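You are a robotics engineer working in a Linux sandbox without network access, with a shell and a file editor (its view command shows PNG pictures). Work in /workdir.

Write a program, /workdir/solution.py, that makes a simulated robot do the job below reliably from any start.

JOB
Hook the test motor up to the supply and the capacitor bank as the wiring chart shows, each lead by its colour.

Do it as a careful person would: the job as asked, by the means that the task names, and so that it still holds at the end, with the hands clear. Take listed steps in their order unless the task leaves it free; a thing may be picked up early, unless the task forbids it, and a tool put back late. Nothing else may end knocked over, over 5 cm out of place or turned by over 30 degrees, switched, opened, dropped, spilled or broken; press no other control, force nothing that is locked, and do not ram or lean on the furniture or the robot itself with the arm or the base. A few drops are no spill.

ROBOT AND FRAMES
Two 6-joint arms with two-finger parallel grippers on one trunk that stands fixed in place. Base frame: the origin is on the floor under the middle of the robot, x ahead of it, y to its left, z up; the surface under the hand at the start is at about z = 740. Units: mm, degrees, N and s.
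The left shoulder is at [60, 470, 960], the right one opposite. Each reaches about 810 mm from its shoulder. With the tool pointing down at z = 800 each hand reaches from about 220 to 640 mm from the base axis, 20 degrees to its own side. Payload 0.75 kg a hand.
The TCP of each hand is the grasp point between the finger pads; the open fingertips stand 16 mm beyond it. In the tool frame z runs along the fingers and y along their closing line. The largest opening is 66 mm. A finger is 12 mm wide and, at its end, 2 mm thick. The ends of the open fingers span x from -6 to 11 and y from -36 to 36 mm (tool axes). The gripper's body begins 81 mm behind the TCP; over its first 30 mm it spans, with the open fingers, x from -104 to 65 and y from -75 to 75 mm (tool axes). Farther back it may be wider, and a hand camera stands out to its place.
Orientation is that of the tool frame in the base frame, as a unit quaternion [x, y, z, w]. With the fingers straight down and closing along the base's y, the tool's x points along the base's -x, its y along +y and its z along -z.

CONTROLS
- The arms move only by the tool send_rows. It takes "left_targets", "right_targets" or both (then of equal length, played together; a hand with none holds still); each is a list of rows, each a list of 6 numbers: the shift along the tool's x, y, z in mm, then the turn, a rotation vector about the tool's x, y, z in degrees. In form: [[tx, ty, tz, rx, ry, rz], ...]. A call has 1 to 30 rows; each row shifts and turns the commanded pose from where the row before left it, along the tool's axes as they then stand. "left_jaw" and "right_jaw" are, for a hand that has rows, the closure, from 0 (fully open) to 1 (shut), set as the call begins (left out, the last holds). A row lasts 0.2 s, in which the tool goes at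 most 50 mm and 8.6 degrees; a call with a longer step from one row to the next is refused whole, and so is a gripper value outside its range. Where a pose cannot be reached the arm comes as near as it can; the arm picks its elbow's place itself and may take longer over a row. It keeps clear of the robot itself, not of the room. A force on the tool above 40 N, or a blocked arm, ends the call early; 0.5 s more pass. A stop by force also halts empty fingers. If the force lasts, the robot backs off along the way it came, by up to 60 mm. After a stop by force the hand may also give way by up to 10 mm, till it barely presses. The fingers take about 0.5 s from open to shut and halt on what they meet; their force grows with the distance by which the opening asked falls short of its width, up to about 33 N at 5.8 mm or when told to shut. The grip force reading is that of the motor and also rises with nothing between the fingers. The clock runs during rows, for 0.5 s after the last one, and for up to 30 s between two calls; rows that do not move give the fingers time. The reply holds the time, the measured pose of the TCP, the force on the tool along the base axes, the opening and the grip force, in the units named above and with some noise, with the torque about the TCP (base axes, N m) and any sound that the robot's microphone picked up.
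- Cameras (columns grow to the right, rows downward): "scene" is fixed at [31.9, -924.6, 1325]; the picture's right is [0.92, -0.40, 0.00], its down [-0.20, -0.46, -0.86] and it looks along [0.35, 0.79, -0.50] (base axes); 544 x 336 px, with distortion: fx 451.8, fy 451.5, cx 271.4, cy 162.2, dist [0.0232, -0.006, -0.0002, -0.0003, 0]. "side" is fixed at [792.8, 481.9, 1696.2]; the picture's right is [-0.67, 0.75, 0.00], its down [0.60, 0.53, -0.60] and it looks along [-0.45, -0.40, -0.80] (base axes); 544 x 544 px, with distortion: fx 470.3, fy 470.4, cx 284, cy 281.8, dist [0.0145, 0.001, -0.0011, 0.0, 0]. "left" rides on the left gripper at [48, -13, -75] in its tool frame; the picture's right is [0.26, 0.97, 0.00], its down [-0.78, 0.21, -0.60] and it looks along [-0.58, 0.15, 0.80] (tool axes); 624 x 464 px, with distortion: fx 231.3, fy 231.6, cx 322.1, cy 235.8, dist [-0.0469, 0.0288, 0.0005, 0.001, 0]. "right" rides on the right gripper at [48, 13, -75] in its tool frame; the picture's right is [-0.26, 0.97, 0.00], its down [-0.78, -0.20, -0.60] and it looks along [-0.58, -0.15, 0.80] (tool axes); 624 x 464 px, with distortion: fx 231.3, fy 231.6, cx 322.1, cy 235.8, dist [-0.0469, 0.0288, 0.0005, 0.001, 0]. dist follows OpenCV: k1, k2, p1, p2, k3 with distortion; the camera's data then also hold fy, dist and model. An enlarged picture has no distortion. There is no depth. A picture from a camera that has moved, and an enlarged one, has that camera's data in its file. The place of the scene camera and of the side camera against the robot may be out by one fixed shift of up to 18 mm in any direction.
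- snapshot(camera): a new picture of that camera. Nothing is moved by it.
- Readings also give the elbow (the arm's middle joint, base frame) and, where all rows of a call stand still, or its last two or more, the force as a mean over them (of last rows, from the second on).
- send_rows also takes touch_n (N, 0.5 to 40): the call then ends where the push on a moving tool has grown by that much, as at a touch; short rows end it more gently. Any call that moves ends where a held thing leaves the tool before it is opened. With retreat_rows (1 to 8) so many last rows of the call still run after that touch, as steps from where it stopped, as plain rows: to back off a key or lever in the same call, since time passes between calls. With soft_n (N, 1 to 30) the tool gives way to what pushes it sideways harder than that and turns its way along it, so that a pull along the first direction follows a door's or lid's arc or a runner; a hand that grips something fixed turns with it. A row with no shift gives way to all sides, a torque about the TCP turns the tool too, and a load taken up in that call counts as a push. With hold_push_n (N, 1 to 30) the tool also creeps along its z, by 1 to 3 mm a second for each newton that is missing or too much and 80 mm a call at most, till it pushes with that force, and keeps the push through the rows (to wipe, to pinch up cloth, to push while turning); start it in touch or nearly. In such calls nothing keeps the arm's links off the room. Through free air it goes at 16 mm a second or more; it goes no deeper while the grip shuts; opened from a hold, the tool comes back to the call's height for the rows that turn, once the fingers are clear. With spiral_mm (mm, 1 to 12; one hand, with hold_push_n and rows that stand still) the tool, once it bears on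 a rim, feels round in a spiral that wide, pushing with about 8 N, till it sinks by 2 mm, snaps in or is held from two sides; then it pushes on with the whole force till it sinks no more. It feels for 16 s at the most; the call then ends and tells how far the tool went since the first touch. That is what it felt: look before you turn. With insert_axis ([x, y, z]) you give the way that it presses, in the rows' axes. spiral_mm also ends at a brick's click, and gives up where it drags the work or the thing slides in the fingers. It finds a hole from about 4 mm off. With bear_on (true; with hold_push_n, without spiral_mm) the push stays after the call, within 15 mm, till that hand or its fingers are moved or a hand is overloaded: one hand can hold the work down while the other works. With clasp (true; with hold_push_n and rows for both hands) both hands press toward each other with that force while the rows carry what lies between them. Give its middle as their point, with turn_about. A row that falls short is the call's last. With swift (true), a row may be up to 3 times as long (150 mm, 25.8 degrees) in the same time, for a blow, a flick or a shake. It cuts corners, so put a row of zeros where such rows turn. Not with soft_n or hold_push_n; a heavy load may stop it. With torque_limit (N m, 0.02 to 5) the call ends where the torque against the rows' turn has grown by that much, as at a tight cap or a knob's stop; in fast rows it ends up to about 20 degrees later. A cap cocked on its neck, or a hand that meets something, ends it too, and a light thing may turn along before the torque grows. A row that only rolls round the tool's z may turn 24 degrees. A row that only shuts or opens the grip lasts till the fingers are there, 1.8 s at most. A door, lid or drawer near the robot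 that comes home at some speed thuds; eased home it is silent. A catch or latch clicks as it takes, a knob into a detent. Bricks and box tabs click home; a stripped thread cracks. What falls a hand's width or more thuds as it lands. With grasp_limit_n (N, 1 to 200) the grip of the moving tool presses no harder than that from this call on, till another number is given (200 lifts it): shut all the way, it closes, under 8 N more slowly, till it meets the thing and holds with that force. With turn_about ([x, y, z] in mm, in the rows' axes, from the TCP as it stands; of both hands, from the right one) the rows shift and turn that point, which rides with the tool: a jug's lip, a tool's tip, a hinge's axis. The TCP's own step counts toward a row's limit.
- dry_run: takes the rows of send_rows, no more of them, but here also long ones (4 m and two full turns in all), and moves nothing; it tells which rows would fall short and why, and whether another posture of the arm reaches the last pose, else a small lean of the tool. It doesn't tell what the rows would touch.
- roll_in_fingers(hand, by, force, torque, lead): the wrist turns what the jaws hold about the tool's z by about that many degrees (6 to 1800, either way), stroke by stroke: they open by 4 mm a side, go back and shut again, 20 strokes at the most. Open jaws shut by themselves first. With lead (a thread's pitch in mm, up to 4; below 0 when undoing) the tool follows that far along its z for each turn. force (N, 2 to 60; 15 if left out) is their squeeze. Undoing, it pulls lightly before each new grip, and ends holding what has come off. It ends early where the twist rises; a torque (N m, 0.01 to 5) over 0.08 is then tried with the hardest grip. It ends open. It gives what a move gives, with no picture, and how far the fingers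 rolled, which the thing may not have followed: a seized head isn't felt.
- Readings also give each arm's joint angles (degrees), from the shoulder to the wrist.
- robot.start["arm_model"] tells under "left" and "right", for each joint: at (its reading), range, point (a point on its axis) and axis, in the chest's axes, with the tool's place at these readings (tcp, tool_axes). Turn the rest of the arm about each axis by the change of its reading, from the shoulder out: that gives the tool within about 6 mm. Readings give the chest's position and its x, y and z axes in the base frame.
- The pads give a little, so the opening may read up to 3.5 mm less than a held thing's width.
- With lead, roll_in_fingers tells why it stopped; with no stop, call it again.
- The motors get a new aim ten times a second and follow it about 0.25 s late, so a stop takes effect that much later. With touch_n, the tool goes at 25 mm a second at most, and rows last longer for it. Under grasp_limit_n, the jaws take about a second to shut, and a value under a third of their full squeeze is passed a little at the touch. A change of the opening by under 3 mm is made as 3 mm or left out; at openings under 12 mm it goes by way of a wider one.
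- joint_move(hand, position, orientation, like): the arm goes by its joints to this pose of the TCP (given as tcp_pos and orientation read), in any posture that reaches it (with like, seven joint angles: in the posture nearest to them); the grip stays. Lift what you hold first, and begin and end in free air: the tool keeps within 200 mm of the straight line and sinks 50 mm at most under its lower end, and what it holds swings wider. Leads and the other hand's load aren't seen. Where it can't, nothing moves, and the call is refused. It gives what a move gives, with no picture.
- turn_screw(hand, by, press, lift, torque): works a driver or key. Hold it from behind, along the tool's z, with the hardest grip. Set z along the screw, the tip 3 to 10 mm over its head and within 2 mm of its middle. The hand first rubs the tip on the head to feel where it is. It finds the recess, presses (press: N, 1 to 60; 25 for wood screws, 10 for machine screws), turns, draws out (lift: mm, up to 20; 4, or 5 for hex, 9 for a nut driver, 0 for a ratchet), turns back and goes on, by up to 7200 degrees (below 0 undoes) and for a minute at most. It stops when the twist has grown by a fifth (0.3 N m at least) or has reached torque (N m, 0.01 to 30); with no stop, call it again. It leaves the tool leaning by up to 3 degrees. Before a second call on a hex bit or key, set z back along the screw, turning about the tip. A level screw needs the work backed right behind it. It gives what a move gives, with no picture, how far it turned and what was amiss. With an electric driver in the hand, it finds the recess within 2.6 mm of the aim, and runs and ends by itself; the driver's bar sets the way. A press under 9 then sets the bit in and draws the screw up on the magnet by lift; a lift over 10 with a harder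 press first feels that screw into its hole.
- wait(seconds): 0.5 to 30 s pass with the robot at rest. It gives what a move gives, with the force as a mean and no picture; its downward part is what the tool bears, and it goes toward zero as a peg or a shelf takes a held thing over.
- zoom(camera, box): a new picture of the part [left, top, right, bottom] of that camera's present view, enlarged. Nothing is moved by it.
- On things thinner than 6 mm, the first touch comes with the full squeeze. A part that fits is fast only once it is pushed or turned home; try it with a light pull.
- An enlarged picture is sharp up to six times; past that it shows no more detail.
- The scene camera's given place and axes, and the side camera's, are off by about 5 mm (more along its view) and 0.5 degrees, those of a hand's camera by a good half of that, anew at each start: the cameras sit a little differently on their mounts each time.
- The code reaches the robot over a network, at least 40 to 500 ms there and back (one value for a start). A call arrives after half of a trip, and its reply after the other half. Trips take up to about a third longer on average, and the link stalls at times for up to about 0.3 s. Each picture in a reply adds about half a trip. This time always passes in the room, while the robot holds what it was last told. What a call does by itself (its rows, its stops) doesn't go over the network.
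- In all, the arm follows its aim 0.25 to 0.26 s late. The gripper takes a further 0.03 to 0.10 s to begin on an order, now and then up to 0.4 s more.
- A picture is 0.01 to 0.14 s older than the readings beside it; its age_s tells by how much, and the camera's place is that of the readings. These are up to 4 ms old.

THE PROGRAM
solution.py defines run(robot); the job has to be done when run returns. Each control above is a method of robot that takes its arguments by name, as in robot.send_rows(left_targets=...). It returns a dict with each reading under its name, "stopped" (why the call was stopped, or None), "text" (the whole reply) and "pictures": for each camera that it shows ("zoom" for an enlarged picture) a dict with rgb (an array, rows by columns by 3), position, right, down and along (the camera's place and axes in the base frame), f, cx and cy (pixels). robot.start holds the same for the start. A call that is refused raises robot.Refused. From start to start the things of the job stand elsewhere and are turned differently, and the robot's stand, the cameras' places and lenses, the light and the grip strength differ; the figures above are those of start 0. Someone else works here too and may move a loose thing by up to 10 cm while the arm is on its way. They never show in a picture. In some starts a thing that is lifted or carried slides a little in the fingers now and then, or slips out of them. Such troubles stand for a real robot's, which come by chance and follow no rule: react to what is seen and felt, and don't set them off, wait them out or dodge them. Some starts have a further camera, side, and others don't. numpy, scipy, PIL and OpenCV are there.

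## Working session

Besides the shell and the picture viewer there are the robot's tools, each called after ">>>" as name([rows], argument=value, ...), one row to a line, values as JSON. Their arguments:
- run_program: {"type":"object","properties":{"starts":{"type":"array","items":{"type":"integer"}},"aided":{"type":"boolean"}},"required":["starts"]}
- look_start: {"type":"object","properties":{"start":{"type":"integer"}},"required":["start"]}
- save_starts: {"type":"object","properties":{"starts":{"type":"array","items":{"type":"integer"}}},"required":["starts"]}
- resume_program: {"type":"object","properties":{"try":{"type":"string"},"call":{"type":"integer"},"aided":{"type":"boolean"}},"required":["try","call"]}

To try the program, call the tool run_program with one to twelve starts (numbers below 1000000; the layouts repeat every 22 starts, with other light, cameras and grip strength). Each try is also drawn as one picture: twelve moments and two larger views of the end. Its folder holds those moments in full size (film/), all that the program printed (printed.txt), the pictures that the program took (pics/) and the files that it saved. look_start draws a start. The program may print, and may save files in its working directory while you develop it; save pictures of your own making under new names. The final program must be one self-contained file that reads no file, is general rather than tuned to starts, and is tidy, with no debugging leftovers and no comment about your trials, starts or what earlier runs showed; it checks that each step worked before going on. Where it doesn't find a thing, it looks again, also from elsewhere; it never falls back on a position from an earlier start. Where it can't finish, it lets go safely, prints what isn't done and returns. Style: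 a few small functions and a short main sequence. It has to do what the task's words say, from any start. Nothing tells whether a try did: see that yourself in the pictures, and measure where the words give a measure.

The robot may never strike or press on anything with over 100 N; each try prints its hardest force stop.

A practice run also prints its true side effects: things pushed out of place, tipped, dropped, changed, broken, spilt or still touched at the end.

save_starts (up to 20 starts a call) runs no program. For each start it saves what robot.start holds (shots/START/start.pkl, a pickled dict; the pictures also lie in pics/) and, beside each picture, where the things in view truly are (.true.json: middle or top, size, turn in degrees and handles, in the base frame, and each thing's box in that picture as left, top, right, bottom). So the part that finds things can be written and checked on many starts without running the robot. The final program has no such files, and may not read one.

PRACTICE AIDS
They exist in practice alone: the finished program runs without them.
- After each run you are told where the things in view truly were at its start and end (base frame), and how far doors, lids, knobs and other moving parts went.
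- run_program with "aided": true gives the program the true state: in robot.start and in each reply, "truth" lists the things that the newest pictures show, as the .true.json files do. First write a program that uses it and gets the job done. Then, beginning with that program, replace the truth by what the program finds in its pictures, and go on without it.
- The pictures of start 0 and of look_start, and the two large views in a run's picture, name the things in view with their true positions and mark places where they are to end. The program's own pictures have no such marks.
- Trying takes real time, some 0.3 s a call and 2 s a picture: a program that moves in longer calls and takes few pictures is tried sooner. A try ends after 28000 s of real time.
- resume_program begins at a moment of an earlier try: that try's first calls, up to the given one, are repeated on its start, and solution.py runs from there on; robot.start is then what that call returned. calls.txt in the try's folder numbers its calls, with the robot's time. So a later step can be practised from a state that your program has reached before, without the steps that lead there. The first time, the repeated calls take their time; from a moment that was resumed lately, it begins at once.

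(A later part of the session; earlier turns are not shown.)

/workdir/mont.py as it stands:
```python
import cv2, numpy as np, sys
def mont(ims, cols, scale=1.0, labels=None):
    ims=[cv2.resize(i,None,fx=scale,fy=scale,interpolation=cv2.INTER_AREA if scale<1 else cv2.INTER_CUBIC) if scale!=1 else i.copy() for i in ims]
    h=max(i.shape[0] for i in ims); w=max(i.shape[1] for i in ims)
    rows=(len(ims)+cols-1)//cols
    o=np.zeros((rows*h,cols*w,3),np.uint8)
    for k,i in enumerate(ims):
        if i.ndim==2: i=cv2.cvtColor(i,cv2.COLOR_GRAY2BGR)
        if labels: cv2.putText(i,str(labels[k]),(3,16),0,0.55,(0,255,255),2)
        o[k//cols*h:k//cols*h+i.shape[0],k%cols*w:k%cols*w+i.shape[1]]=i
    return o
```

```bash
cd /workdir && cat src/f_bench.py src/g_plan.py src/h_search.py
```

```text
def hand_pose(heading, lean):
    """The hand pointing down and leaning toward a heading, with its camera on that side."""
    return turn("z", heading) @ turn("y", 180 - lean) @ turn("z", 180)


def hand_points(gap):
    """Points on the outside of the hand, in the tool frame."""
    levels = ((16.5, -5.5, 1.5), (-2, -9, 9), (-20, -13, 17), (-33, -15, 30), (-50, -22, 33), (-70, -22, 33))
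    finger = np.vstack([block((6, back), (gap / 2, gap / 2 + thick), (z,)) for z, back, thick in levels])
    return np.vstack([finger, finger * (1, -1, 1), block((40, 52, 64), (-26, 0, 26), (-64, -80, -100)),
                      block((-25, 25), range(-75, 76, 15), (-78, -111)),
                      *(block((x,), (-24, 0, 24), (z,)) for x, z in ((-55, -84), (-80, -86), (-104, -92), (-115, -117), (-78, -136))),
                      block((-32, 32), (-32, 32), (-140, -170, -200, -230))])


def platform_distance(points):
    return np.maximum(points[..., 0] - 172, points[..., 2] - 832)


class Bench:
    """What is known of the bench: where the panel stands, and which sockets hold a plug."""

    def __init__(self, arms):
        self.arms, self.panel, self.sightings, self.chart_front = arms, None, [], {1: 205.0, -1: 205.0}
        self.filled, self.unsure = {}, set()  # the yaw of the plug in each socket, and where it may not be home

    @property
    def table(self):
        return self.panel[2, 3] - BOX_HEIGHT

    def other(self, arm):
        return next(other for other in self.arms.values() if other is not arm)

    def solids(self, cords=0):
        """The lower and upper corners of all that stands on the bench, in the panel's frame."""
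        floor = -BOX_HEIGHT
        solids = [((-67, y - 69, floor), (35, y + 69, z)) for y, z, _ in BOXES.values()]
        solids += [((75, -65, floor), (202, 65, -43)), ((35, -55, floor), (100, 0, -25)), ((88, -48, floor), (186, 48, 100))]
        for side, front in self.chart_front.items():
            y = sorted((0, 265 * side))
            solids += [((front + 0.5 * max(top - 90, 0), y[0], floor), (600, y[1], top)) for top in (90, 170, 250, 330)]
        solids += [(SOCKETS[name] - (8 + cords, 8 + cords, 0), SOCKETS[name] + (8 + cords, 8 + cords, 38 + cords))
                   for name in self.filled]
        return np.array(solids, float)

    def distance(self, points, cords=0):
        """How far each point is from the things on the bench and from the robot's own platform."""
        solids, local = self.solids(cords), place(inv(self.panel), points)[..., None, :]
        outside = np.maximum(solids[:, 0] - local, local - solids[:, 1])
        things = (norm(outside.clip(0), axis=-1) + outside.max(-1).clip(None, 0)).min(-1)
        return np.minimum(things, platform_distance(points))

    def floor(self, point):
        """The height of what a thing at this place would lie on."""
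        at = place(inv(self.panel), point)[:2]
        tops = [high[2] for low, high in self.solids()[:6] if np.all(low[:2] < at) and np.all(at < high[:2])]
        return self.panel[2, 3] + max(tops, default=-BOX_HEIGHT)

    def note_free(self, point):
        """Takes the chart's stand to begin only behind a point at which a plug lies."""
        x, y, _ = place(inv(self.panel), point)
        if abs(y) < 290:
            self.chart_front[np.sign(y)] = max(self.chart_front[np.sign(y)], x + 45)

    def within(self, point):
        x, y, _ = place(inv(self.panel), point)
        return -230 < x < 300 and abs(y) < 680

    def room(self, pose, gap, cords=0):
        """The room that is left round a hand at this pose; the fingertips may reach the table."""
        local = hand_points(gap)
        points = place(pose, local) + 10 * UP * (local[:, 2:] > 0)
        above = np.where(local[:, 2] > -30, np.inf, points[:, 2] - self.table)
        return (np.minimum(self.distance(points, cords), above) - 0.04 * norm(local, axis=1)).min()

    def path_room(self, arm, path, gap, cords=0):
        poses = [arm.forward(q) for a, b in zip(path, path[1:])
                 for q in np.linspace(a, b, int(np.abs((b - a) * (3, 3, 3, 1, 1, 1)).max() / 8) + 2)[1:]]
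        return min(min(self.room(pose, gap, cords), pose[2, 3] - self.table) for pose in poses)

    def sight_panel(self, arm, view, doubt):
        """Finds the panel in a picture, near where it is expected, and learns from it; tells whether it could."""
        guess = search_panel(view, self.panel, np.array([3, 3, 3, 1, 1, 1]) * doubt)
        fits = [fit_shape([view], SOCKET_RINGS, guess @ shift(x, y, 0), np.array([4, 4, 4, 1.5, 1.5, 1.5]) * doubt,
                          dark_edge, (3.5, 2.5, 1.5, 0.7)) for x, y in product((0, -40, 40), (0, -42, 42))]
        (_, rival), (pose, shares) = sorted(fits, key=lambda fit: (fit[1] > 0.7).sum())[-2:]
        centres = np.array(list(SOCKETS.values()))[shares > 0.7]
        log('  sight', arm.name, view.n, len(centres), (rival > 0.7).sum())
        if len(centres) < max(8, (rival > 0.7).sum() + 2):
            return False
        rays = place(inv(view.camera) @ pose, centres)
        self.sightings.append((arm.name, arm.joints, centres, rays / norm(rays, axis=1)[:, None]))
        if self.calibrate() < 0.6:
            return True
        log('  dropped')
        self.sightings.pop()
        self.calibrate()
        return False

    def calibrate(self):
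        """Finds the joints' offsets, the cameras' seats and the panel's place that agree with all sightings."""
        spread = np.r_[np.tile([1.2, 0.5, 0.7, 3, 2.5, 3, 2.5, 2.5, 2.5, 0.3, 0.3, 0.3], 2), 50, 50, 2, 5]
        prior = np.r_[np.zeros(24), self.panel[:2, 3], PANEL_Z, 0]

        def misses(x):
            self.arms["left"].errors, self.arms["right"].errors = x[:12], x[12:24]
            self.panel = shift(x[24:27]) @ turn("z", x[27])
            cameras = [self.arms[name].forward(q) @ self.arms[name].mount for name, q, _, _ in self.sightings]
            seen = [place(inv(camera) @ self.panel, s[2]) for camera, s in zip(cameras, self.sightings)]
            return np.concatenate([(x - prior) / spread] + [(at / norm(at, axis=1)[:, None] - s[3]).ravel() / 0.004
                                                            for at, s in zip(seen, self.sightings)])

        start = np.r_[self.arms["left"].errors, self.arms["right"].errors, self.panel[:3, 3], azimuth(self.panel[:, 0])]
        best = least_squares(misses, start, x_scale=spread, loss="soft_l1", f_scale=2, ftol=1e-4, max_nfev=30).x
        return np.sqrt(np.mean(misses(best) ** 2))


def viewpoints(bench, arm, target, distance, turns):
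    """Clear postures from which the camera has the target in the open part of its picture, the nearest first."""
    found = []
    for heading, lean in turns:
        pose = hand_pose(heading, lean)
        pose[:3, 3] = target - place(pose, arm.mount[:3, 3] + distance * np.array([-0.31, 0.06 * arm.side, 0.95]))
        if pose[2, 3] > bench.table + 60 and bench.room(pose, 66, cords=40) > 25:
            found += arm.postures(pose, margin=8)
    return sorted(found, key=lambda q: np.abs(q - arm.joints).sum())


def home(arm):
    return arm.solve(shift(280, 540 * arm.side, 1040) @ hand_pose(180, 0))


def travel(bench, arm, goal):
    """Takes the empty hand to a posture, over whatever is in the way."""
    start = arm.joints
    up, down = (arm.displaced(q, UP * max(bench.table + 220 - arm.forward(q)[2, 3], 0)) for q in (start, goal))
    enough = min(25, *(bench.room(arm.forward(q), arm.gap, cords=30) - 1 for q in (start, goal)))
    raised = [np.r_[q[0], home(arm)[1:3], q[3:]] for q in (up, down)]
    path = max(([up, down, goal], [up, *raised, down, goal]),
               key=lambda path: min(bench.path_room(arm, [start, *path], arm.gap, cords=30), enough))
    arm.move(*path, speed=240)


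def calibrate_arm(bench, arm):
    """Shows the panel to a hand's camera from a round of viewpoints; tells whether it was seen often enough."""
    seen = 0
    for heading, lean, distance in CALIBRATION_VIEWS:
        turns = [((heading + change) * arm.side, lean) for change in (0, -20, 20)]
        for q in viewpoints(bench, arm, place(bench.panel, (-20, 80 * arm.side, 0)), distance, turns)[:1]:
            travel(bench, arm, q)
            seen += bench.sight_panel(arm, arm.look(), doubt=3 if seen < 3 else 1)
    travel(bench, arm, home(arm))
    return seen >= 4


def get_bearings(bench):
    """Finds the panel, and calibrates both arms on it."""
    for arm in bench.arms.values():
        arm.move(home(arm))
        view = arm.look()
        ground = top_view(view, view.tones, (280, 560 * arm.side - 260), (420, 560 * arm.side + 260), TABLE_Z, 0.2)[0]
        arm.tint = np.median(ground.reshape(-1, 3), axis=0)
    for x, arm in product((330, 390), bench.arms.values()):
        arm.move(arm.solve(shift(x, 110 * arm.side, 1100) @ hand_pose(180, -10)))
        bench.panel, bench.sightings = spot_panel(arm.look()), []
        log('panel', untwist(bench.panel))
        if calibrate_arm(bench, arm) and calibrate_arm(bench, bench.other(arm)):
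            return
    raise Setback("the sockets are not in sight")


CALIBRATION_VIEWS = [(-160, 10, 270), (-160, -15, 220), (-100, 20, 230), (-60, 45, 260), (-20, 20, 200),
                     (20, 40, 240), (70, 10, 220), (140, -10, 260)]


# Lean of the hand toward the cord, turn about the vertical and lean to the side.
GRIPS = list(product((35, 28), (8, -8), (0,))) + list(product((35, 28, 15, 0, -20, -35), (0,), (0, 12, -12, 26, -26)))
CATCH = shift(0, 0, -3.5) @ turn("y", 41 - 90) @ shift(0, 0, -6)  # the hand's pose in the frame of a hanging plug
LONGEST = 460.0  # how far one plug of a long lead hangs under the other


def opening(roll=0):
    """How wide the fingers come down on a plug; a hand that leans to the side would else reach over it."""
    return 28 - abs(roll) / 4


def hand_on_plug(lean, yaw=0, roll=0):
    """The hand's pose in the frame of a lying plug, with the fingertips just down on what the plug lies on."""
    pose = shift(0, 0, -3) @ turn("x", yaw) @ turn("z", roll) @ turn("y", lean - 90) @ shift(0, 0, -11.5)
    tips = place(pose, block((-5.5, 5.5), (-opening(roll) / 2, opening(roll) / 2), (16.5,)))
    return shift(-6.5 - tips[:, 0].min(), 0, 0) @ pose


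def levelled(plug):
    """A plug's pose without its roll, and without a slope that is too slight to matter."""
    slope = np.degrees(np.arcsin(plug[2, 2]))
    return lying(plug[:3, 3], azimuth(plug[:, 2])) @ turn("y", slope if abs(slope) > 12 else 0)


def seated(bench, socket, yaw=0.0):
    """A plug's pose in a socket; at no yaw its x is toward the robot."""
    return bench.panel @ shift(SOCKETS[socket]) @ turn("z", yaw) @ turn("y", 180) @ shift(0, 0, -14)


def ease(bench, arm, q, gap):
    """How comfortable a posture is: 0 at best, and less the nearer it is to a thing or to a limit of the arm."""
    room = bench.room(arm.forward(q), gap)
    limits = min((q - arm.low).min(), (arm.high - q).min(), q[4] - 3, q[2] - arm.crook - 12)
    return -np.inf if room < 0 else min(room - 12, 0) + min(limits - 15, 0)


def plugging_way(bench, arm, socket, held):
    """The best way to have a plug in a socket, as (ease, posture, yaw)."""
    best = (-np.inf, None, None)
    for yaw in range(-70, 71, 10):
        hand = seated(bench, socket, yaw) @ inv(held)
        sinking = platform_distance(place(shift(-40 * UP) @ hand, hand_points(12))).min()  # a push aims that much lower
        for q, above in product(arm.postures(hand), arm.postures(shift(25 * UP) @ hand)):
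            if np.abs(q - above).max() < 40:
                score = ease(bench, arm, q, 24) - abs(yaw) / 16 + min(sinking - 12, 0)
                best = max(best, (score, q, yaw), key=lambda way: way[0])
    return best


def taking_ways(bench, plug):
    """Ways to take a lying plug; best are those in which it can be plugged in without a change of grip."""
    ways = []
    for arm, (lean, yaw, roll) in product(bench.arms.values(), GRIPS):
        for q in arm.postures(plug @ hand_on_plug(lean, yaw, roll)):
            score = ease(bench, arm, q, opening(roll)) - abs(yaw) / 3 - roll ** 2 / 42
            score += (lean - 35) / 2 if lean >= 28 else -18 - abs(lean - 15) / 8
            ways.append(SimpleNamespace(score=score, arm=arm, plug=plug, grip=(lean, yaw, roll), posture=q))
    return [way for way in ways if way.score > -np.inf]


def meeting_place(bench, giver, lead):
    """Where the lower plug of a raised lead is to hang: over the bare strip in front of the boxes, and anew after a setback."""
    y, z = [(50, 180), (20, 200), (80, 175), (0, 180), (60, 215)][lead.setbacks % 5]
    return np.array([place(bench.panel, (-120, 0, 0))[0], y * giver.side, bench.table + z])


def leeway(arm, lead, ahead, aside, up):
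    """A step from one plug of a lead toward an arm's side, shortened for a short lead."""
    return np.array([ahead, aside * arm.side, up]) * min((lead.hang - 130) / 350, 1)


def hanging(arm, position):
    """The pose of a plug that hangs pin down, facing an arm's side."""
    return shift(position) @ turn("z", -90 * arm.side) @ turn("y", 180)


def following(arm, plug):
    """A hanging plug's pose, turned only as far as a hand from the side can turn after it."""
    plain = hanging(arm, plug[:3, 3])
    turns = Rotation.from_matrix((inv(plain) @ plug)[:3, :3]).as_euler("XYZ", degrees=True)
    turns[2] = wrap(4 * turns[2]) / 4
    x, y, z = (turns - turns.clip((-3, -6, -3), (3, 0, 3))).clip((-45, -33, -28), (45, 2, 28))
    return plain @ turn("x", x) @ turn("y", y) @ turn("z", z)


def awkwardness(arm, plug):
    """By how many degrees a hand would fall short of following a hanging plug's tilt."""
    return np.degrees(norm(following(arm, plug)[:3, 2] - plug[:3, 2]))


def facing_posture(arm, position):
    """The posture in which a hand points to the other's side and has a plug that hangs at a position in its fingers."""
    return arm.toward(hanging(arm, position) @ CATCH, np.array([40.0, 20, 110, 50, 45, -80]))


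def raised_posture(bench, arm, lead, facing=0):
    """The posture in which the held plug stands pin up, with the other end of its lead at the meeting place.

    The hand is turned by facing from ahead toward the other's side, and rolled so that coming down will not twist the cord.
    """
    top = shift(meeting_place(bench, arm, lead) + lead.hang * UP) @ turn("z", 180 - facing * arm.side) @ shift(18, 0, 0)
    for tilt, way in product((0, 20, -20, 40, -40, 60), (1, -1)):
        for q in arm.postures(top @ turn("y", tilt) @ inv(arm.held), way=way):
            if q[3] + q[5] < 0:
                return q
    raise Setback("the lead cannot be raised")


def upright(arm, q, position):
    """The posture with the fingers about straight down at a position and the hand rolled as in another posture."""
    down = arm.solve(shift(position) @ hand_pose(180, 0))
    down[2] = min(down[2], arm.high[2] - 4)
    down[3:] = 0, np.clip(180 - down[1] - down[2], 15, 120), np.clip(q[3] + q[5], -170, 170)
    return arm.displaced(down, position - arm.forward(down)[:3, 3])


def straight_path(arm, goal):
    """Postures that turn the wrist evenly on a straight way to a goal."""
    a, b = arm.pose[:3, 3], arm.forward(goal)[:3, 3]
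    steps = [(arm.joints + share * (goal - arm.joints), a + share * (b - a)) for share in np.linspace(0, 1, 7)[1:-1]]
    return [arm.displaced(q, point - arm.forward(q)[:3, 3]) for q, point in steps] + [goal]


def wiring_order(bench, chart):
    """The colours in an order that leaves the hands most room: the rear row of sockets before the front row."""
    def comfort(order):
        before, scores = dict(bench.filled), []
        for colour in order:
            for arm, socket in share_out(bench, chart[colour]).items():
                scores.append(plugging_way(bench, arm, socket, inv(CATCH))[0])
                bench.filled[socket] = 0
        bench.filled = before
        return -sum(score ** 2 for score in scores)

    rows = [[colour for colour in chart if (SOCKETS[chart[colour][1]][0] < 0) == front] for front in (False, True)]
    return [colour for row in rows for colour in max(permutations(row), key=comfort)]


def share_out(bench, sockets):
    """Which arm serves which socket of a lead, the motor's first."""
    outer, inner = sockets
    arm = bench.arms["left" if SOCKETS[outer][1] > 0 else "right"]
    return {bench.other(arm): inner, arm: outer}


SURVEYS = [(110, 330), (110, -330), (60, 500), (60, -500), (-130, 200), (-130, -200), (130, 170), (130, -170),
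           (-130, 0), (-130, 420), (-130, -420), (0, 130), (0, -130)]


def send_home(bench, arm):
    if np.abs(arm.joints - home(arm)).max() > 5:
        travel(bench, arm, home(arm))


def look_at(bench, target):
    """Takes the nearer hand to where it sees a point from above, and gives that arm, if either can."""
    for arm in sorted(bench.arms.values(), key=lambda arm: -arm.side * target[1]):
        for q in viewpoints(bench, arm, target, 310, product(range(0, 360, 30), (18, 35)))[:1]:
            send_home(bench, bench.other(arm))
            travel(bench, arm, q)
            return arm


def move_across(bench, arm, spot, first):
    """Takes the hand to where it sees a spot along another line than in a first picture; tells whether it could."""
    for q in viewpoints(bench, arm, spot, 280, product(range(0, 360, 20), (5, 20, 35))):
        if unit(spot - first.camera[:3, 3]) @ unit(spot - (arm.forward(q) @ arm.mount)[:3, 3]) < 0.94:
            travel(bench, arm, q)
            return True
    return False


def loose_view(bench, arm, *close_up):
    """A picture without the plugs that are in their sockets."""
    view = arm.look(*close_up)
    view.hide(PLUG, [seated(bench, *item) for item in bench.filled.items()])
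    return view


def crowding(view, colour, plug):
    """How much of the ground on which the fingers will come down beside a plug is taken by other leads."""
    ground = view.cover([place(plug, block((0,), (-20, 20), (-18, 22)))]) * (1 - view.cover([place(plug, 1.3 * BODY)]))
    others = np.max([view.likeness(other) for other in CHART if other != colour], axis=0)
    return (others * ground).sum() / (ground.sum() + 1)


def survey(bench, arm, colour, target):
    """The loose plugs of a colour that show from where the hand is, each with how crowded it lies."""
    plugs, sightings, floors = [], [], bench.table + np.arange(0, 73, 8)
    view = loose_view(bench, arm)
    spots = [pose[:3, 3] for _, pose in spot_lying([view], colour, target, 280, floors[:1]) if bench.within(pose[:3, 3])]
    for spot in sorted(spots, key=lambda spot: bench.floor(spot) > bench.table)[:6]:
        view = loose_view(bench, arm, spot, 110)
        if len(sightings) < 3 and spot_lying([view], colour, spot, 45, floors[:1]):
            sightings.append((spot, view))
    for spot, first in sightings:
        if any(norm(spot[:2] - plug[:2, 3]) < 16 for plug, _ in plugs):
            continue
        raised = spot + (first.camera[:3, 3] - spot) * 0.08
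        views = [first, loose_view(bench, arm, raised, 130)] if move_across(bench, arm, raised, first) else [first]
        for score, guess in spot_lying(views, colour, raised, 65, floors[:9 * len(views) - 8])[:6]:
            if all(norm((guess - plug)[:2, 3]) > 16 for plug, _ in plugs):
                plug = measure_lying(views, colour, score, guess)
                if plug is not None and bench.within(plug[:3, 3]) and bench.floor(plug[:3, 3]) < plug[2, 3] + 5:
                    height = plug[2, 3] - bench.floor(plug[:3, 3]) - 7
                    plugs.append((shift(-height * UP * (height < 7)) @ plug, crowding(first, colour, plug)))
    log(' plugs', [(place(inv(bench.panel), p[:3, 3]).round(), round(azimuth(p[:, 2])), round(np.degrees(np.arcsin(p[2, 2]))), round(c, 2)) for p, c in plugs])
    return plugs


def find_lead(bench, lead):
    """Looks round the bench, first where the lead was last, for a way to take it; setbacks vary the choice."""
    targets = [place(bench.panel, (x, y, -BOX_HEIGHT)) for x, y in SURVEYS]
    near = targets[int(SOCKETS[CHART[lead.colour][0]][1] < 0)] if lead.last_seen is None else lead.last_seen
    targets = [near] + [target for target in targets[:2] if norm(target - near) > 80] + targets[2:]
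    ways = []
    for k, target in enumerate(targets):
        arm = look_at(bench, target)
        plugs = [] if arm is None else survey(bench, arm, lead.colour, target)
        for plug, _ in plugs:
            bench.note_free(plug[:3, 3])
        for plug, crowded in plugs:
            ways += [(way.score - 80 * crowded, way) for way in taking_ways(bench, levelled(plug))]
        if ways and max(score for score, _ in ways) > -40 - 5 * k:
            break
    if not ways:
        raise Setback("no plug is in sight and within reach")
    return max(ways, key=lambda item: item[0] + 3 * min(lead.setbacks, 4) * RANDOM.normal())[1]
```

```bash
cd /workdir && cat src/i_act.py src/j_main.py
```

```text
def touch_down(arm, pose):
    """Lowers the hand to a pose, and on till the fingertips rest lightly on what is under them."""
    for depth in (1.5, 4, 6):
        goal = arm.toward(shift(-depth * UP) @ pose)
        drive({arm: arm.commands([goal])}, speed=30)
        if arm.pose[2, 3] > pose[2, 3] - depth + 1.5:
            break
    log('  down', untwist(inv(pose) @ arm.pose), (arm.pose - pose)[2, 3], arm.force)
    drive({arm: [arm.joints - SAG + np.sign(goal - arm.joints) * SLACK]}, speed=30)


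def close_on(arm, grip, firm=True):
    """Shuts the fingers; tells whether they have a plug by two of its faces, and nothing else."""
    arm.grip(0)
    log('  gap', arm.gap)
    if not 10.5 < arm.gap < 14.5:
        return False
    arm.held = arm.meant = inv(grip)
    arm.firm = firm and arm.gap < 12.6
    return True


def measure_held(arm, colour):
    """Sees where the plug is between the fingers, and whether it is still held firmly; tells whether it showed well."""
    if not 10 < arm.gap < 14:
        arm.firm = False
        raise Setback(f"the plug has slipped, the fingers are {arm.gap} mm apart")
    view = arm.look(place(arm.pose @ arm.held, (0, 0, 4)), 64)
    pose, quality = fit_held(view, view.hand @ arm.meant)
    x, _, z, _, tilt, _ = untwist(inv(view.hand @ arm.meant) @ pose)
    log('  held', view.n, untwist(inv(view.hand @ arm.meant) @ pose), quality, arm.gap)
    if quality < 0.56:
        return False
    arm.held, arm.firm = inv(view.hand) @ pose, arm.firm and x > -7 and abs(z) < 8 and abs(tilt) < 22
    return True


def let_go(arm, gap=25):
    """Opens the fingers a little and draws them back along their length."""
    arm.grip(gap)
    arm.move(*(arm.toward(arm.pose @ shift(0, 0, -way)) for way in (20, 45, 70, 95)), speed=80)


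def hover(hand, height):
    """A hand's pose raised within the plane between its fingers."""
    way = UP - hand[2, 1] * hand[:3, 1]
    return shift(height * way / way[2]) @ hand


def pick(bench, colour, way):
    """Takes a lying plug, looking again on the way down, and lifts it a little."""
    arm, plug, grip = way.arm, way.plug, hand_on_plug(*way.grip)
    send_home(bench, bench.other(arm))
    arm.grip(opening(way.grip[2]))
    travel(bench, arm, arm.toward(hover(plug @ grip, 40), way.posture))
    arm.settle(hover(plug @ grip, 40), within=3, tries=1)
    for width, height in ((90, 14), (64, 6)):
        views = [loose_view(bench, arm, plug[:3, 3], width)]
        spots = spot_lying(views, colour, plug[:3, 3], 40, [plug[2, 3] - 6.5])
        spots = [s for s in spots if norm((s[1] - plug)[:3, 3]) < 12 and s[1][:3, 2] @ plug[:3, 2] > 0.7]
        score, middle = (spots[0][0], spots[0][1][:3, 3]) if spots else (0.9, plug[:3, 3])
        seen = measure_lying(views, colour, score, frame(plug[:3, :3], middle), (1.5, 3, 3, 6, 4, 8))
        log('  hover', views[0].n, None if seen is None else untwist(inv(way.plug) @ seen))
        if seen is None:
            raise Setback("the plug is not where it was")
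        plug = levelled(seen)
        arm.settle(hover(plug @ grip, height), within=height / 4)
    touch_down(arm, plug @ grip)
    for _ in range(2):
        if close_on(arm, hand_on_plug(way.grip[0]), firm=way.grip[0] >= 28):
            arm.move(arm.displaced(arm.joints, 45 * UP), speed=80)
            if arm.firm and not measure_held(arm, colour):
                arm.firm = False
            return
        arm.grip(opening(way.grip[2]))
        arm.move(arm.displaced(arm.joints, 4.5 * UP), speed=30)
    raise Setback("the fingers did not close on the plug alone")


def roll_over(arm, position, posture):
    """Rolls the hand as it is to be in a posture, with the fingers down so that the cord stays clear of the gripper."""
    arm.move(*straight_path(arm, upright(arm, arm.joints, position)), upright(arm, posture, position), speed=150)
    side_view('rolled')


def lay(arm, spot):
    """Takes a held lead sideways at its height, and brings its plug down to a spot on the bench."""
    down = upright(arm, arm.joints, spot + 35 * UP)
    beside = arm.displaced(arm.joints, (0, spot[1] - arm.pose[1, 3], max(spot[2] + 250 - arm.pose[2, 3], 0)))
    arm.move(*straight_path(arm, beside), speed=120)
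    arm.move(*straight_path(arm, arm.displaced(down, 150 * UP)), down, speed=120)


def lift_clear(bench, arm, lead):
    """Lifts a lead by its plug till it hangs free, circling once so that it sheds any lead that lay on it."""
    top = raised_posture(bench, arm, lead)
    spot = np.array([max(arm.pose[0, 3] - 50, 260), arm.pose[1, 3], bench.table + lead.hang + 65])
    roll_over(arm, spot - 230 * UP, top)
    circle = [arm.displaced(top, spot + point - arm.forward(top)[:3, 3]) for point in [0, *ring(60, 0, 8) * (-1, 1, 1), 0]]
    arm.move(*straight_path(arm, circle[0]), speed=130)
    side_view('lifted')
    arm.move(*circle[1:], arm.displaced(circle[0], 110 * UP), speed=200)
    side_view('circled')


# Where the hand stands (back, away from the robot, up), how much it looks at, and how far the plug may then be off.
FAR_VIEWS = [((112, 38, 124), 280, None), ((112, -22, 124), 280, (25, 25, 35))]
NEAR_VIEWS = [((55, -15, 70), 130, (6, 4, 5)), ((32, 0, 38), 90, (3, 2, 2))]


def sight_hanging(arm, colour, plug, stations, views):
    """Looks at a hanging plug from some stations and adds these views to the earlier ones; gives its pose."""
    for (back, ahead, up), width, doubt in stations:
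        arm.move(arm.toward(following(arm, plug) @ shift(back, ahead * arm.side, -up) @ CATCH), speed=100)
        views.append(arm.look(plug[:3, 3], width))
        if doubt:
            plug, quality = measure_hanging(views[-3:], colour, plug, doubt)
            if quality < 1.25:
                raise Setback("the hanging plug is not in sight")
    return plug


def present(bench, lead, giver, taker):
    """Has a lead hang still, turned if its lower plug is tipped the wrong way for the taker; gives that plug's pose."""
    for facing in (0, 90):
        giver.move(*straight_path(giver, raised_posture(bench, giver, lead, facing)), speed=150)
        position = meeting_place(bench, giver, lead) + 15 * UP
        if not facing:
            travel(bench, taker, facing_posture(taker, position + (38, 112 * taker.side, 124)))
        giver.read(giver.robot.wait(seconds=3 + facing / 30))
        if giver.gap < 2:
            raise Setback("the lead has slipped out of the fingers")
        views = []
        plug = sight_hanging(taker, lead.colour, hanging(taker, position), FAR_VIEWS, views)
        log('  awkward', facing, awkwardness(taker, plug), awkwardness(taker, turn("z", -90 * giver.side) @ plug), giver.joints)
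        if awkwardness(taker, plug) < max(9, awkwardness(taker, turn("z", -90 * giver.side) @ plug)):
            break
    return sight_hanging(taker, lead.colour, plug, NEAR_VIEWS, views)


def catch(arm, seen):
    """Takes a hanging plug that the hand stands close to."""
    plug = following(arm, seen)
    arm.move(arm.toward(plug @ shift(14, 0, -12) @ CATCH), speed=80)
    arm.settle(plug @ CATCH, within=1.2, speed=50, tries=3)
    log('  catch', untwist(inv(hanging(arm, plug[:3, 3])) @ plug)[3:], untwist(inv(plug) @ seen)[3:], untwist(inv(plug @ CATCH) @ arm.pose), arm.joints)
    if not close_on(arm, CATCH):
        let_go(arm, 36)
        raise Setback("the fingers did not close on the hanging plug")


def change_places(bench, lead, giver, taker):
    """Raises the plug that one hand holds while the other brings its plug down under it and lets it hang."""
    meeting = meeting_place(bench, giver, lead)
    middle = meeting + (0, -80 * giver.side, 30)
    move({giver: straight_path(giver, giver.displaced(giver.joints, middle - giver.pose[:3, 3])),
          taker: straight_path(taker, facing_posture(taker, middle + leeway(taker, lead, 30, 260, 40)))}, 150)
    top = raised_posture(bench, giver, lead)
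    roll_over(giver, middle + leeway(giver, lead, 20, 10, 200), top)
    move({giver: straight_path(giver, top), taker: straight_path(taker, facing_posture(taker, meeting + 35 * UP))}, 120)
    side_view('changed')
    let_go(taker, 36)


def hand_over(bench, lead, giver):
    """Raises a lead by the plug that one hand holds, has the other take the lower plug afresh, and comes down again."""
    taker, meeting = bench.other(giver), meeting_place(bench, giver, lead)
    if taker.held is not None:
        change_places(bench, lead, giver, taker)
    else:
        if giver.pose[2, 3] < meeting[2] + lead.hang - 120:
            send_home(bench, taker)
            lift_clear(bench, giver, lead)
        taker.grip(36)
    catch(taker, present(bench, lead, giver, taker))
    caught = (taker.pose @ taker.held)[:3, 3]
    lead.hang = (giver.pose @ giver.held)[2, 3] - caught[2]
    log('  hang', lead.hang, caught - meeting)
    aside = giver.solve(shift(caught + leeway(giver, lead, 110, 250, 70)) @ hand_pose(180, -45))
    roll_over(giver, caught + leeway(giver, lead, 60, 200, 220), aside)
    giver.move(*straight_path(giver, aside), speed=150)
    side_view('aside')
    for arm in (taker, giver):
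        if arm.firm:
            measure_held(arm, lead.colour)


def can_plug(bench, arm, socket):
    return arm.firm and plugging_way(bench, arm, socket, arm.held)[0] > -35


def waiting_posture(bench, arm, lead, other_socket):
    """Where a hand keeps its plug while the other works at its socket: aside and behind, with the cord slack."""
    spot = place(bench.panel, SOCKETS[other_socket] + 125 * UP) + leeway(arm, lead, 45, 285, 0)
    return arm.displaced(arm.joints, spot - arm.pose[:3, 3])


def trailing_posture(arm, q, step):
    """A posture that is a step from another, with the held plug's cord pointing as far to the rear as can be."""
    hand = arm.forward(q)
    poses = [shift(hand[:3, 3] + step) @ turn("y", tilt) @ frame(hand[:3, :3]) for tilt in range(65, 0, -10)]
    return next((arm.toward(pose, q) for pose in poses if arm.postures(pose, margin=8)), arm.displaced(q, step))


def carry_over(bench, arm, lead, socket):
    """Brings a held plug over its socket, the second of a lead so that the slack falls to the rear; gives its yaw."""
    other = bench.other(arm)
    score, q, yaw = plugging_way(bench, arm, socket, arm.held)
    log('  carry', socket, arm.joints, q, yaw, score)
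    if other.held is None:
        for step in (leeway(arm, lead, 40, 40, 290), (50, 0, 100)):
            arm.move(*straight_path(arm, trailing_posture(arm, q, step)), speed=120)
            side_view('trailed')
        arm.read(arm.robot.wait(seconds=3))
        side_view('trailed')
        arm.move(*straight_path(arm, arm.displaced(q, 65 * UP)), speed=100)
    else:
        move({arm: straight_path(arm, arm.displaced(q, 100 * UP)),
              other: straight_path(other, waiting_posture(bench, other, lead, socket))}, 150)
    side_view('carried')
    return yaw


def sight_socket(bench, arm, socket, yaw):
    """A plug's pose in a socket as the hand's camera has it from close by, and whether all of the socket shows."""
    view = loose_view(bench, arm)
    if arm.held is not None:
        view.hide(PLUG, [view.hand @ arm.held])
    panel, shares = fit_panel(view, bench.panel)
    goal = panel @ inv(bench.panel) @ seated(bench, socket, yaw)
    log('  aim', view.n, (goal - seated(bench, socket, yaw))[:3, 3], untwist(inv(bench.panel) @ panel)[3:], (shares > 0.6).sum(), shares[list(SOCKETS).index(socket)])
    return goal, shares[list(SOCKETS).index(socket)] > 0.93


def sweep(arm, goal, height):
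    """Stirs round a socket with the pin, to push away a cord that lies across it."""
    tip, mouth = arm.held @ shift(0, 0, 28), goal @ shift(0, 0, 14 - height)
    arm.settle(mouth, tip, speed=30, tries=2)
    for point in (*ring(14, 0, 8)[2:], *ring(14, 0, 8)[:3], (0, 8, -12)):
        arm.move(arm.toward(mouth @ shift(point), point=tip), speed=40)
        log('   sweep', pin_in(arm, goal), arm.force)


def look_over(bench, arm, colour, socket, yaw, goal, height):
    """Has the pin at a height over its socket and looks at both; tells if the plug showed, and all that sight_socket does."""
    arm.settle(goal @ shift(0, 0, 14 - height), arm.held @ shift(0, 0, 28), within=height / 5, tries=3)
    seen = measure_held(arm, colour)
    if not arm.firm:
        raise Setback("the plug does not sit well between the fingers")
    return seen, *sight_socket(bench, arm, socket, yaw)


def aim_at(bench, arm, colour, socket, yaw, offset, sliding):
    """Brings the pin just over the mouth of its socket; gives the plug's pose when home.

    The pin stands off by offset (mm) toward the camera, and by what it will slide under a push of sliding (N).
    """
    look = partial(look_over, bench, arm, colour, socket, yaw)
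    seen, goal, free = look(seated(bench, socket, yaw), 24)
    for height in (1, 0):
        if not free:
            sweep(arm, goal, height)
            seen, goal, free = look(goal, 24)
    seen_close, goal, _ = look(goal, 9)
    if not (seen or seen_close):
        arm.firm = False
        raise Setback("the plug does not show between the fingers")
    tip = arm.held @ shift(0, 0, 28)
    upstream = shift(-sliding * arm.give(tip) * (1, 1, 0))
    log('  upstream', goal[:3, :3].T @ upstream[:3, 3])
    arm.settle(upstream @ goal @ shift(offset, 0, 11), tip, within=1.0, speed=30, tries=3)
    return goal


def pin_in(arm, goal):
    """Where the tip of the pin is from the mouth of its socket; it is 14 mm deep when the plug is home."""
    return place(inv(goal) @ arm.pose @ arm.held, (0, 0, 28)) - (0, 0, 14)


def feel_in(arm, goal):
    """Feels round for the hole with the pin; tells whether it has sunk in where the hole is."""
    log('  over', pin_in(arm, goal), arm.reply['clock'])
    with suppress(Setback):
        send({arm: np.zeros((3, 6))}, hold_push_n=6, spiral_mm=6, insert_axis=(-arm.pose[2, :3]).tolist())
    x, y, depth = pin_in(arm, goal)
    log('  felt', pin_in(arm, goal), arm.force, arm.reply['clock'], arm.heard)
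    return depth > 4 and np.hypot((x + 0.7) / 3.5, y / 2.5) < 1


# The force (N) of each push, and how the hand is rocked about the pin for it (degrees about x and y).
PUSHES = [(14, 0, 0), (20, 0, 0), (25, 0, 0), (29, 0, 0), (32, 0, 0), (33, 0, 4), (33, 0, -4), (34, 2, 0), (34, -2, 0), (35.5, 0, 0)]


def press_home(arm, goal):
    """Feels the pin into the socket and pushes straight down till it snaps in; tells whether it did."""
    arm.heard, point, aim = "", arm.held @ shift(0, 0, 22), arm.pose @ arm.held
    for force, *rocking in PUSHES if feel_in(arm, goal) else []:
        if "snap" in arm.heard or norm(pin_in(arm, goal)[:2]) > 7:
            break
        arm.bear(-force * UP, aim @ twist((0, 0, 0, *rocking, 0)), point)
        log('  press', force, pin_in(arm, goal), arm.force, arm.heard)
    for force in (8, 2, 0):
        if arm.force[2] > force:
            arm.bear(-force * UP, aim, point)
    log('  unload', pin_in(arm, goal), arm.force, arm.heard)
    return arm.heard.rfind("snap") > arm.heard.rfind("pop")


def draw_out(arm, goal):
    """Pulls the held plug straight up, ever harder, and lifts it; tells whether its pin has left the socket."""
    aim = arm.pose @ arm.held
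    for force in (6, 12, 17, 21, 24, 27, 0, 20, 25, 30, 0):
        if pin_in(arm, goal)[2] < -2:
            break
        if force and pin_in(arm, goal)[2] > 3:
            arm.bear(force * UP, aim, arm.held)
        else:
            with suppress(Setback):
                arm.move(arm.displaced(arm.joints, 28 * UP), speed=50)
        log('  pull', force, pin_in(arm, goal), arm.force, arm.gap, arm.heard)
    return pin_in(arm, goal)[2] < -2 and arm.gap > 9


def plug_in(bench, arm, lead, socket):
    """Seats the plug that an arm holds, and takes the hand away."""
    yaw = carry_over(bench, arm, lead, socket)
    for offset, sliding in ((0.4, 2.5), (-1.4, 1), (2.2, 3.5), (0.4, 0)):  # the distance from the camera is least sure
        goal = aim_at(bench, arm, lead.colour, socket, yaw, offset, sliding)
        home = press_home(arm, goal)
        if home or not draw_out(arm, goal):
            bench.filled[socket] = yaw
            bench.unsure |= set() if home else {socket}
            log(' seated', socket, home)
            let_go(arm)
            side_view('released')
            return send_home(bench, arm)
    arm.firm = False
    raise Setback("the plug does not go in")


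def unplug(bench, arm, socket):
    """Draws a plug out of its socket again."""
    yaw = bench.filled[socket]
    arm.grip(26)
    hand = seated(bench, socket, yaw) @ CATCH
    travel(bench, arm, arm.toward(hand @ shift(0, 0, -60), arm.solve(hand)))
    goal, _ = sight_socket(bench, arm, socket, yaw)
    for way in (22, 0):
        arm.settle(goal @ CATCH @ shift(0, 0, -way), within=1.5, speed=50, tries=3)
    bench.unsure.add(socket)
    arm.grip(0)
    log('  gap', arm.gap)
    arm.held = arm.meant = inv(CATCH)
    if arm.gap > 9 and not draw_out(arm, goal):
        let_go(arm)
        raise Setback("the plug does not come out")
    del bench.filled[socket]
    bench.unsure.remove(socket)
    arm.move(arm.displaced(arm.joints, 45 * UP), speed=80)
    if arm.gap < 9:
        raise Setback("the plug is no longer in its socket")
    arm.firm = arm.gap < 12.6


CHART = {"red": ("230 V", "U1"), "blue": ("N", "U2"), "white": ("TEMP", "TH"), "black": ("COM", "Z1"),
         "green": ("EARTH", "PE"), "yellow": ("20 uF", "Z2")}


def recover(bench):
    """After a setback: backs low hands off, and notes which hand has lost its plug."""
    for arm in bench.arms.values():
        with suppress(Setback):
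            if arm.pose[2, 3] < bench.table + 150:
                arm.move(arm.displaced(arm.joints, 30 * UP), speed=60)
        arm.read(arm.robot.wait(seconds=0.5))
        with suppress(Setback):
            if arm.gap < 2:
                arm.grip(opening())


def missing(bench, colour):
    return [socket for socket in CHART[colour] if socket not in bench.filled or socket in bench.unsure]


def put_down(bench, lead):
    """Empties both hands; a lead that is in no socket is laid beside the boxes, to be taken afresh."""
    holding = sorted((arm for arm in bench.arms.values() if arm.held is not None), key=lambda arm: arm.pose[2, 3])
    for arm in holding:
        if arm is holding[-1] and not bench.filled.keys() & CHART[lead.colour]:
            lead.last_seen = place(bench.panel, (20, 400 * arm.side, -BOX_HEIGHT))
            with suppress(Setback):
                lay(arm, lead.last_seen)
        with suppress(Setback):
            let_go(arm, 40)
            send_home(bench, arm)


def advance(bench, lead):
    """Takes the next step toward having both plugs of a lead in their sockets."""
    sockets = share_out(bench, CHART[lead.colour])
    waiting = [arm for arm, socket in sockets.items() if socket not in bench.filled]
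    holding = [arm for arm in waiting if arm.held is not None]
    ready = [arm for arm in holding if can_plug(bench, arm, sockets[arm])]
    unsure = [arm for arm, socket in sockets.items() if socket in bench.unsure]
    if ready == waiting and not unsure:
        plug_in(bench, ready[0], lead, sockets[ready[0]])
    elif len(waiting) < 2:
        arm = (unsure or [bench.other(waiting[0])])[0]
        if not holding or norm((holding[0].pose - seated(bench, sockets[arm]))[:3, 3]) < 240:
            put_down(bench, lead)
            send_home(bench, bench.other(arm))
        unplug(bench, arm, sockets[arm])
    elif holding and lead.hand_overs < 4:
        lead.hand_overs += 1
        hand_over(bench, lead, (ready or sorted(holding, key=lambda arm: arm.pose[2, 3]))[0])
    else:
        put_down(bench, lead)
        way = find_lead(bench, lead)
        log(' plan', way.score, way.arm.name, way.grip, way.posture)
        lead.last_seen, lead.hand_overs = way.plug[:3, 3], 0
        pick(bench, lead.colour, way)


def connect(bench, lead):
    """Gets both plugs of a lead into their sockets, or lays it down after too many setbacks."""
    limit = lead.setbacks + 10
    for _ in range(40):
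        if not missing(bench, lead.colour) or lead.setbacks >= limit:
            break
        checkpoint(lead.colour)
        try:
            advance(bench, lead)
        except Setback as setback:
            log(' setback', setback)
            overview('setback')
            lead.setbacks += 1
            recover(bench)
            if isinstance(setback, Stop):  # the cord may be caught on something
                put_down(bench, lead)
    overview(lead.colour)
    put_down(bench, lead)


def inspect(bench):
    """Looks at each box along two lines, and takes note of any socket that shows empty along both."""
    for y, z, _ in BOXES.values():
        middle = place(bench.panel, (-20, y, z))
        arm = look_at(bench, middle)
        views = [] if arm is None else [arm.look(middle, 180)]
        if views and move_across(bench, arm, middle, views[0]):
            views.append(arm.look(middle, 180))
            shares = np.min([fit_panel(view, bench.panel)[1] for view in views], axis=0)
            log('  inspect', views[0].n, {s: round(float(share), 2) for s, share in zip(SOCKETS, shares) if share})
            for socket, share in zip(SOCKETS, shares):
                if share > 0.8:
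                    bench.filled.pop(socket, None)
                    bench.unsure.discard(socket)


def run(robot):
    bench = Bench({name: Arm(robot, name) for name in ("left", "right")})
    try:
        get_bearings(bench)
        log(untwist(bench.panel), *[a.errors for a in bench.arms.values()])
        leads = [SimpleNamespace(colour=colour, hang=LONGEST, last_seen=None, setbacks=0, hand_overs=0)
                 for colour in wiring_order(bench, CHART)]
        bench.leads = leads; log([lead.colour for lead in leads])
        wire(bench, leads)
    except Setback as setback:
        print("Stopped:", setback)
    for colour in CHART:
        for socket in missing(bench, colour):
            print(f"Not done: the {colour} lead is not plugged into {socket}.")


def wire(bench, leads):
    for _ in range(3):
        for lead in leads:
            if missing(bench, lead.colour):
                connect(bench, lead)
        with suppress(Setback):
            inspect(bench)
        if not any(missing(bench, lead.colour) for lead in leads):
            break
    for arm in bench.arms.values():
        send_home(bench, arm)
```

```bash
cd /workdir && cat exp/hook.py mk.sh brief.py pix.py; ls runs | tail -30; ls
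```

```text
# ---- dev hooks
import pickle,sys,os,time
np.set_printoptions(precision=1,suppress=True,linewidth=200)
_log=open('log.txt','w',buffering=1); _views=[]; _state={'calls':0,'bench':None,'robot':None}
def log(*a): print(*[round(float(x),2) if isinstance(x,(float,np.floating)) else x for x in a],file=_log)
_look=Arm.look
def _look2(self,*a,**k):
    v=_look(self,*a,**k); os.makedirs('views',exist_ok=True); v.n=len(_views); b=_state['bench']; f=sys._getframe(1)
    pic=dict(v.picture); pic['rgb']=cv2.imencode('.png',pic['rgb'])[1]
    pickle.dump(dict(pic=pic,camera=v.camera,hand=v.hand,gap=v.gap,tint=v.tint,arm=self.name,q=self.joints,cmd=self.command,mount=self.mount,clock=self.reply['clock'],args=a,
        truth=_state.get('truth'),held=self.held,meant=self.meant,panel=b and b.panel,filled=b and dict(b.filled),caller=f.f_code.co_name,loc={k:x for k,x in f.f_locals.items() if isinstance(x,(str,np.ndarray,int,float))}),open('views/%03d.pkl'%v.n,'wb')); _views.append(1)
    return v
Arm.look=_look2
class _Count:
    def __init__(s,r): s.r=r; s.start=r.start; s.Refused=r.Refused
    def __getattr__(s,n):
        f=getattr(s.r,n)
        def g(**k):
            _state['calls']+=1; r=f(**k)
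            if 'truth' in r: _state['truth']=r['truth']
            if r.get('stopped'): log('  !! stopped',n,r['stopped'].split('):')[-1][:60],sys._getframe(3).f_code.co_name)
            for l in r.get('text','').splitlines():
                if not l.startswith(('left','right','chest','clock','scene','side','zoom','force stops','stopped','heard')) and 'stops so far' not in l and l.strip() and n not in('snapshot','zoom'): log('  ..',l[:200])
            return r
        return g
_ainit=Arm.__init__
def _ainit2(self,robot,name):
    if _state['robot'] is None: _state['robot']=_Count(robot)
    _ainit(self,_state['robot'],name)
Arm.__init__=_ainit2
_binit=Bench.__init__
def _binit2(self,*a): _binit(self,*a); _state['bench']=self
Bench.__init__=_binit2
def checkpoint(tag):
    b=_state['bench']; r=_state['robot'].wait(seconds=0.5); log('CHECKPOINT',tag,'call',_state['calls'],'clock',r['clock'],'view',len(_views))
    pickle.dump((_state['calls'],{k:v for k,v in b.__dict__.items() if k!='arms'},{n:{k:v for k,v in a.__dict__.items() if k!='robot'} for n,a in b.arms.items()}),open('cp_%d.pkl'%_state['calls'],'wb'))
def restore(robot,path):
    _state['calls'],B,A=pickle.load(open(path,'rb')); _state['robot']=_Count(robot); arms={}
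    for n,d in A.items(): a=arms[n]=Arm.__new__(Arm); a.__dict__.update(d); a.robot=_state['robot']
    b=Bench(arms); b.__dict__.update(B); return b
def overview(tag=''):
    r=_state['robot']; b=_state['bench']; cam='side' if 'side' in r.start.get('pictures',{}) or 'side' in _state.get('cams',()) else 'scene'
    p=r.start['pictures'].get(cam)
    if p is None: return
    v=View(p); c=v.project(place(b.panel,(0,0,0))); h=v.pixels_per_mm(b.panel[:3,3])*330
    im=r.zoom(camera=cam,box=[int(max(c[0]-h,0)),int(max(c[1]-h*.85,0)),int(min(c[0]+h,v.size[0])),int(min(c[1]+h*.75,v.size[1]))])['pictures']['zoom']['rgb']
    os.makedirs('over',exist_ok=True); cv2.imwrite('over/%04d_%s.jpg'%(_state['calls'],tag.replace(' ','')),im[...,::-1])
def side_view(tag):
    r=_state['robot']; cam='side' if 'side' in r.start.get('pictures',{}) or 'side' in _state.get('cams',()) else 'scene'
    os.makedirs('over',exist_ok=True); im=r.snapshot(camera=cam)['pictures'][cam]['rgb']; cv2.imwrite('over/%04d_%s.jpg'%(_state['calls'],tag),im[...,::-1])
def auto_restore(robot):
    import glob
    for f in sorted(glob.glob('/workdir/runs/*/log.txt'))[::-1]:
        for l in open(f):
            w=l.split()
            if l.startswith('CHECKPOINT') and abs(float(w[-3])-robot.start["clock"])<0.8:
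                p=os.path.dirname(f)+'/cp_%s.pkl'%w[-5]
                if not os.path.exists(p): continue
                A=pickle.load(open(p,'rb'))[2]
                if norm(A['left']['read_pose'][:3,3]-robot.start['left_tcp_pos'])>5: continue
                b=restore(robot,p); log('restored',p); _state['cams']=('side',) if os.path.exists(os.path.dirname(f)+'/pics/000_side.png') else ()
                return b,next(x for x in b.leads if x.colour==w[1])
#!/bin/bash
cd /workdir; cat src/[a-y]_*.py exp/hook.py "$@" > solution.py; python3 -m py_compile solution.py
"""brief.py 028_117 [from to]: one line per checkpoint"""
import sys,re
r=sys.argv[1].replace('_','_start'); a,b=(int(sys.argv[2]),int(sys.argv[3])) if len(sys.argv)>2 else (0,1e9); cur=None; out=[]
for l in open(f'/workdir/runs/{r}/log.txt'):
    w=l.split(); n=[float(x) for x in re.findall(r'-?\d+\.?\d*',l.replace('float32',''))]
    if l.startswith('CHECKPOINT'): cur=[int(w[3]),f'{w[3]}/v{w[7]} {w[1]}:']; out.append(cur)
    elif cur is None: continue
    elif w[0]=='plugs': cur.append('p%d'%l.count('array'))
    elif w[0]=='plan': cur.append('plan %.0f %s %d/%d/%d'%(n[0],w[2][0],*n[1:4]))
    elif w[0]=='awkward': cur.append('aw%d:%.0f/%.0f'%tuple(n[:3]))
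    elif w[0]=='hang': cur.append('hang%.0f'%n[0])
    elif w[0]=='upstream': cur.append('try')
    elif w[0]=='sweep' and cur[-1]!='sweep': cur.append('sweep')
    elif w[0]=='aim' and n[-1]<0.94: cur.append('rim%.2f'%n[-1])
    elif w[0]=='seated': cur.append(' '.join(w[1:]).replace('True','OK'))
    elif w[0]=='setback': cur.append('SB '+' '.join(w[1:7]))
    elif w[0]=='flipped': cur.append('FLIP')
    elif w[0]=='pull' and cur[-1]!='pull': cur.append('pull')
    elif w[0]=='!!' and 'sank' not in l: cur.append('!!'+('force' if 'force' in l else 'blocked' if 'blocked' in l else l[20:50])+'@'+w[-1])
    elif w[0]=='inspect': cur.append('insp')
line=''
for c in out:
    if a<=c[0]<=b:
        s=' '.join(c[1:])
        if len(line)+len(s)>170: print(line); line=''
        line+=s+' | '
print(line)
"""pix.py 028_119 o769:x0,y0,x1,y1 v174 ... cols=4 w=340 : over pictures (fractions in %) and hand views"""
import cv2,glob,sys,pickle,numpy as np
from mont import mont
o=dict(cols=4,w=340); out=[]; box=None
for a in sys.argv[1:]:
    if '=' in a: k,x=a.split('='); o[k]=int(x); continue
    if '_' in a: R='/workdir/runs/'+a.replace('_','_start'); continue
    if a[0]=='b': box=[int(x)/100 for x in a[1:].split(',')] if len(a)>1 else None; continue
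    if a[0]=='o':
        f=min(sorted(glob.glob(R+'/over/*')),key=lambda f:abs(int(f.split('/')[-1][:4])-int(a[1:]))); im=cv2.imread(f); t=f.split('/')[-1][:-4]
    else:
        d=pickle.load(open(R+'/views/%03d.pkl'%int(a[1:]),'rb')); im=cv2.imdecode(d['pic']['rgb'],1)[...,::-1].copy(); t=a
        if im.mean()<70: im=np.uint8((im/255.)**.6*255)
    if box: h,w=im.shape[:2]; im=im[int(box[1]*h):int(box[3]*h),int(box[0]*w):int(box[2]*w)]
    im=cv2.resize(im,(o['w'],int(o['w']*.78)),interpolation=cv2.INTER_AREA if im.shape[1]>o['w'] else cv2.INTER_CUBIC); cv2.putText(im,R.split('start')[1]+' '+t,(3,14),0,.5,(0,255,255),1); out.append(im)
cv2.imwrite('/workdir/v/a.png',mont(out,o['cols']))
018_start22
019_start22
020_start44
020_start47
020_start50
020_start55
021_start26
021_start28
021_start33
021_start66
022_start25
022_start31
022_start37
022_start48
023_start25
024_start59
024_start69
024_start70
024_start88
025_start88
026_start69
027_start69
028_start111
028_start117
028_start119
028_start120
028_start122
028_start124
028_start126
028_start127
R.pkl
U2.pkl
__pycache__
brief.py
brief.sh
cal.pkl
col.py
crp.py
dev.py
edit.py
exp
fing.py
geo.py
held.pkl
ins.sh
lay.py
mk.sh
mkheld.py
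mock.py
mont.py
obs.pkl
ortho.py
ov.py
pics
pix.py
plugs.pkl
runs
shots
show.py
solution.py
src
src_015
src_016
src_020
src_021
src_022
src_024
src_028
src_old
start0
t1.py
t10.py
t11.py
t12.py
t13.py
t14.py
t15.py
t16.py
t17.py
t18.py
t19.py
t2.py
t20.py
t21.py
t22.py
t23.py
t24.py
t25.py
t26.py
t27.py
t28.py
t29.py
t3.py
t30.py
t31.py
t32.py
t33.py
t34.py
t35.py
t36.py
t37.py
t38.py
t39.py
t4.py
t40.py
t41.py
t42.py
t43.py
t44.py
t45.py
t46.py
t47.py
t48.py
t49.py
t5.py
t50.py
t51.py
t52.py
t53.py
t54.py
t55.py
t56.py
t57.py
t58.py
t6.py
t60.py
t61.py
t62.py
t63.py
t64.py
t65.py
t66.py
t67.py
t68.py
t69.py
t7.py
t8.py
t9.py
tips.pkl
v
```

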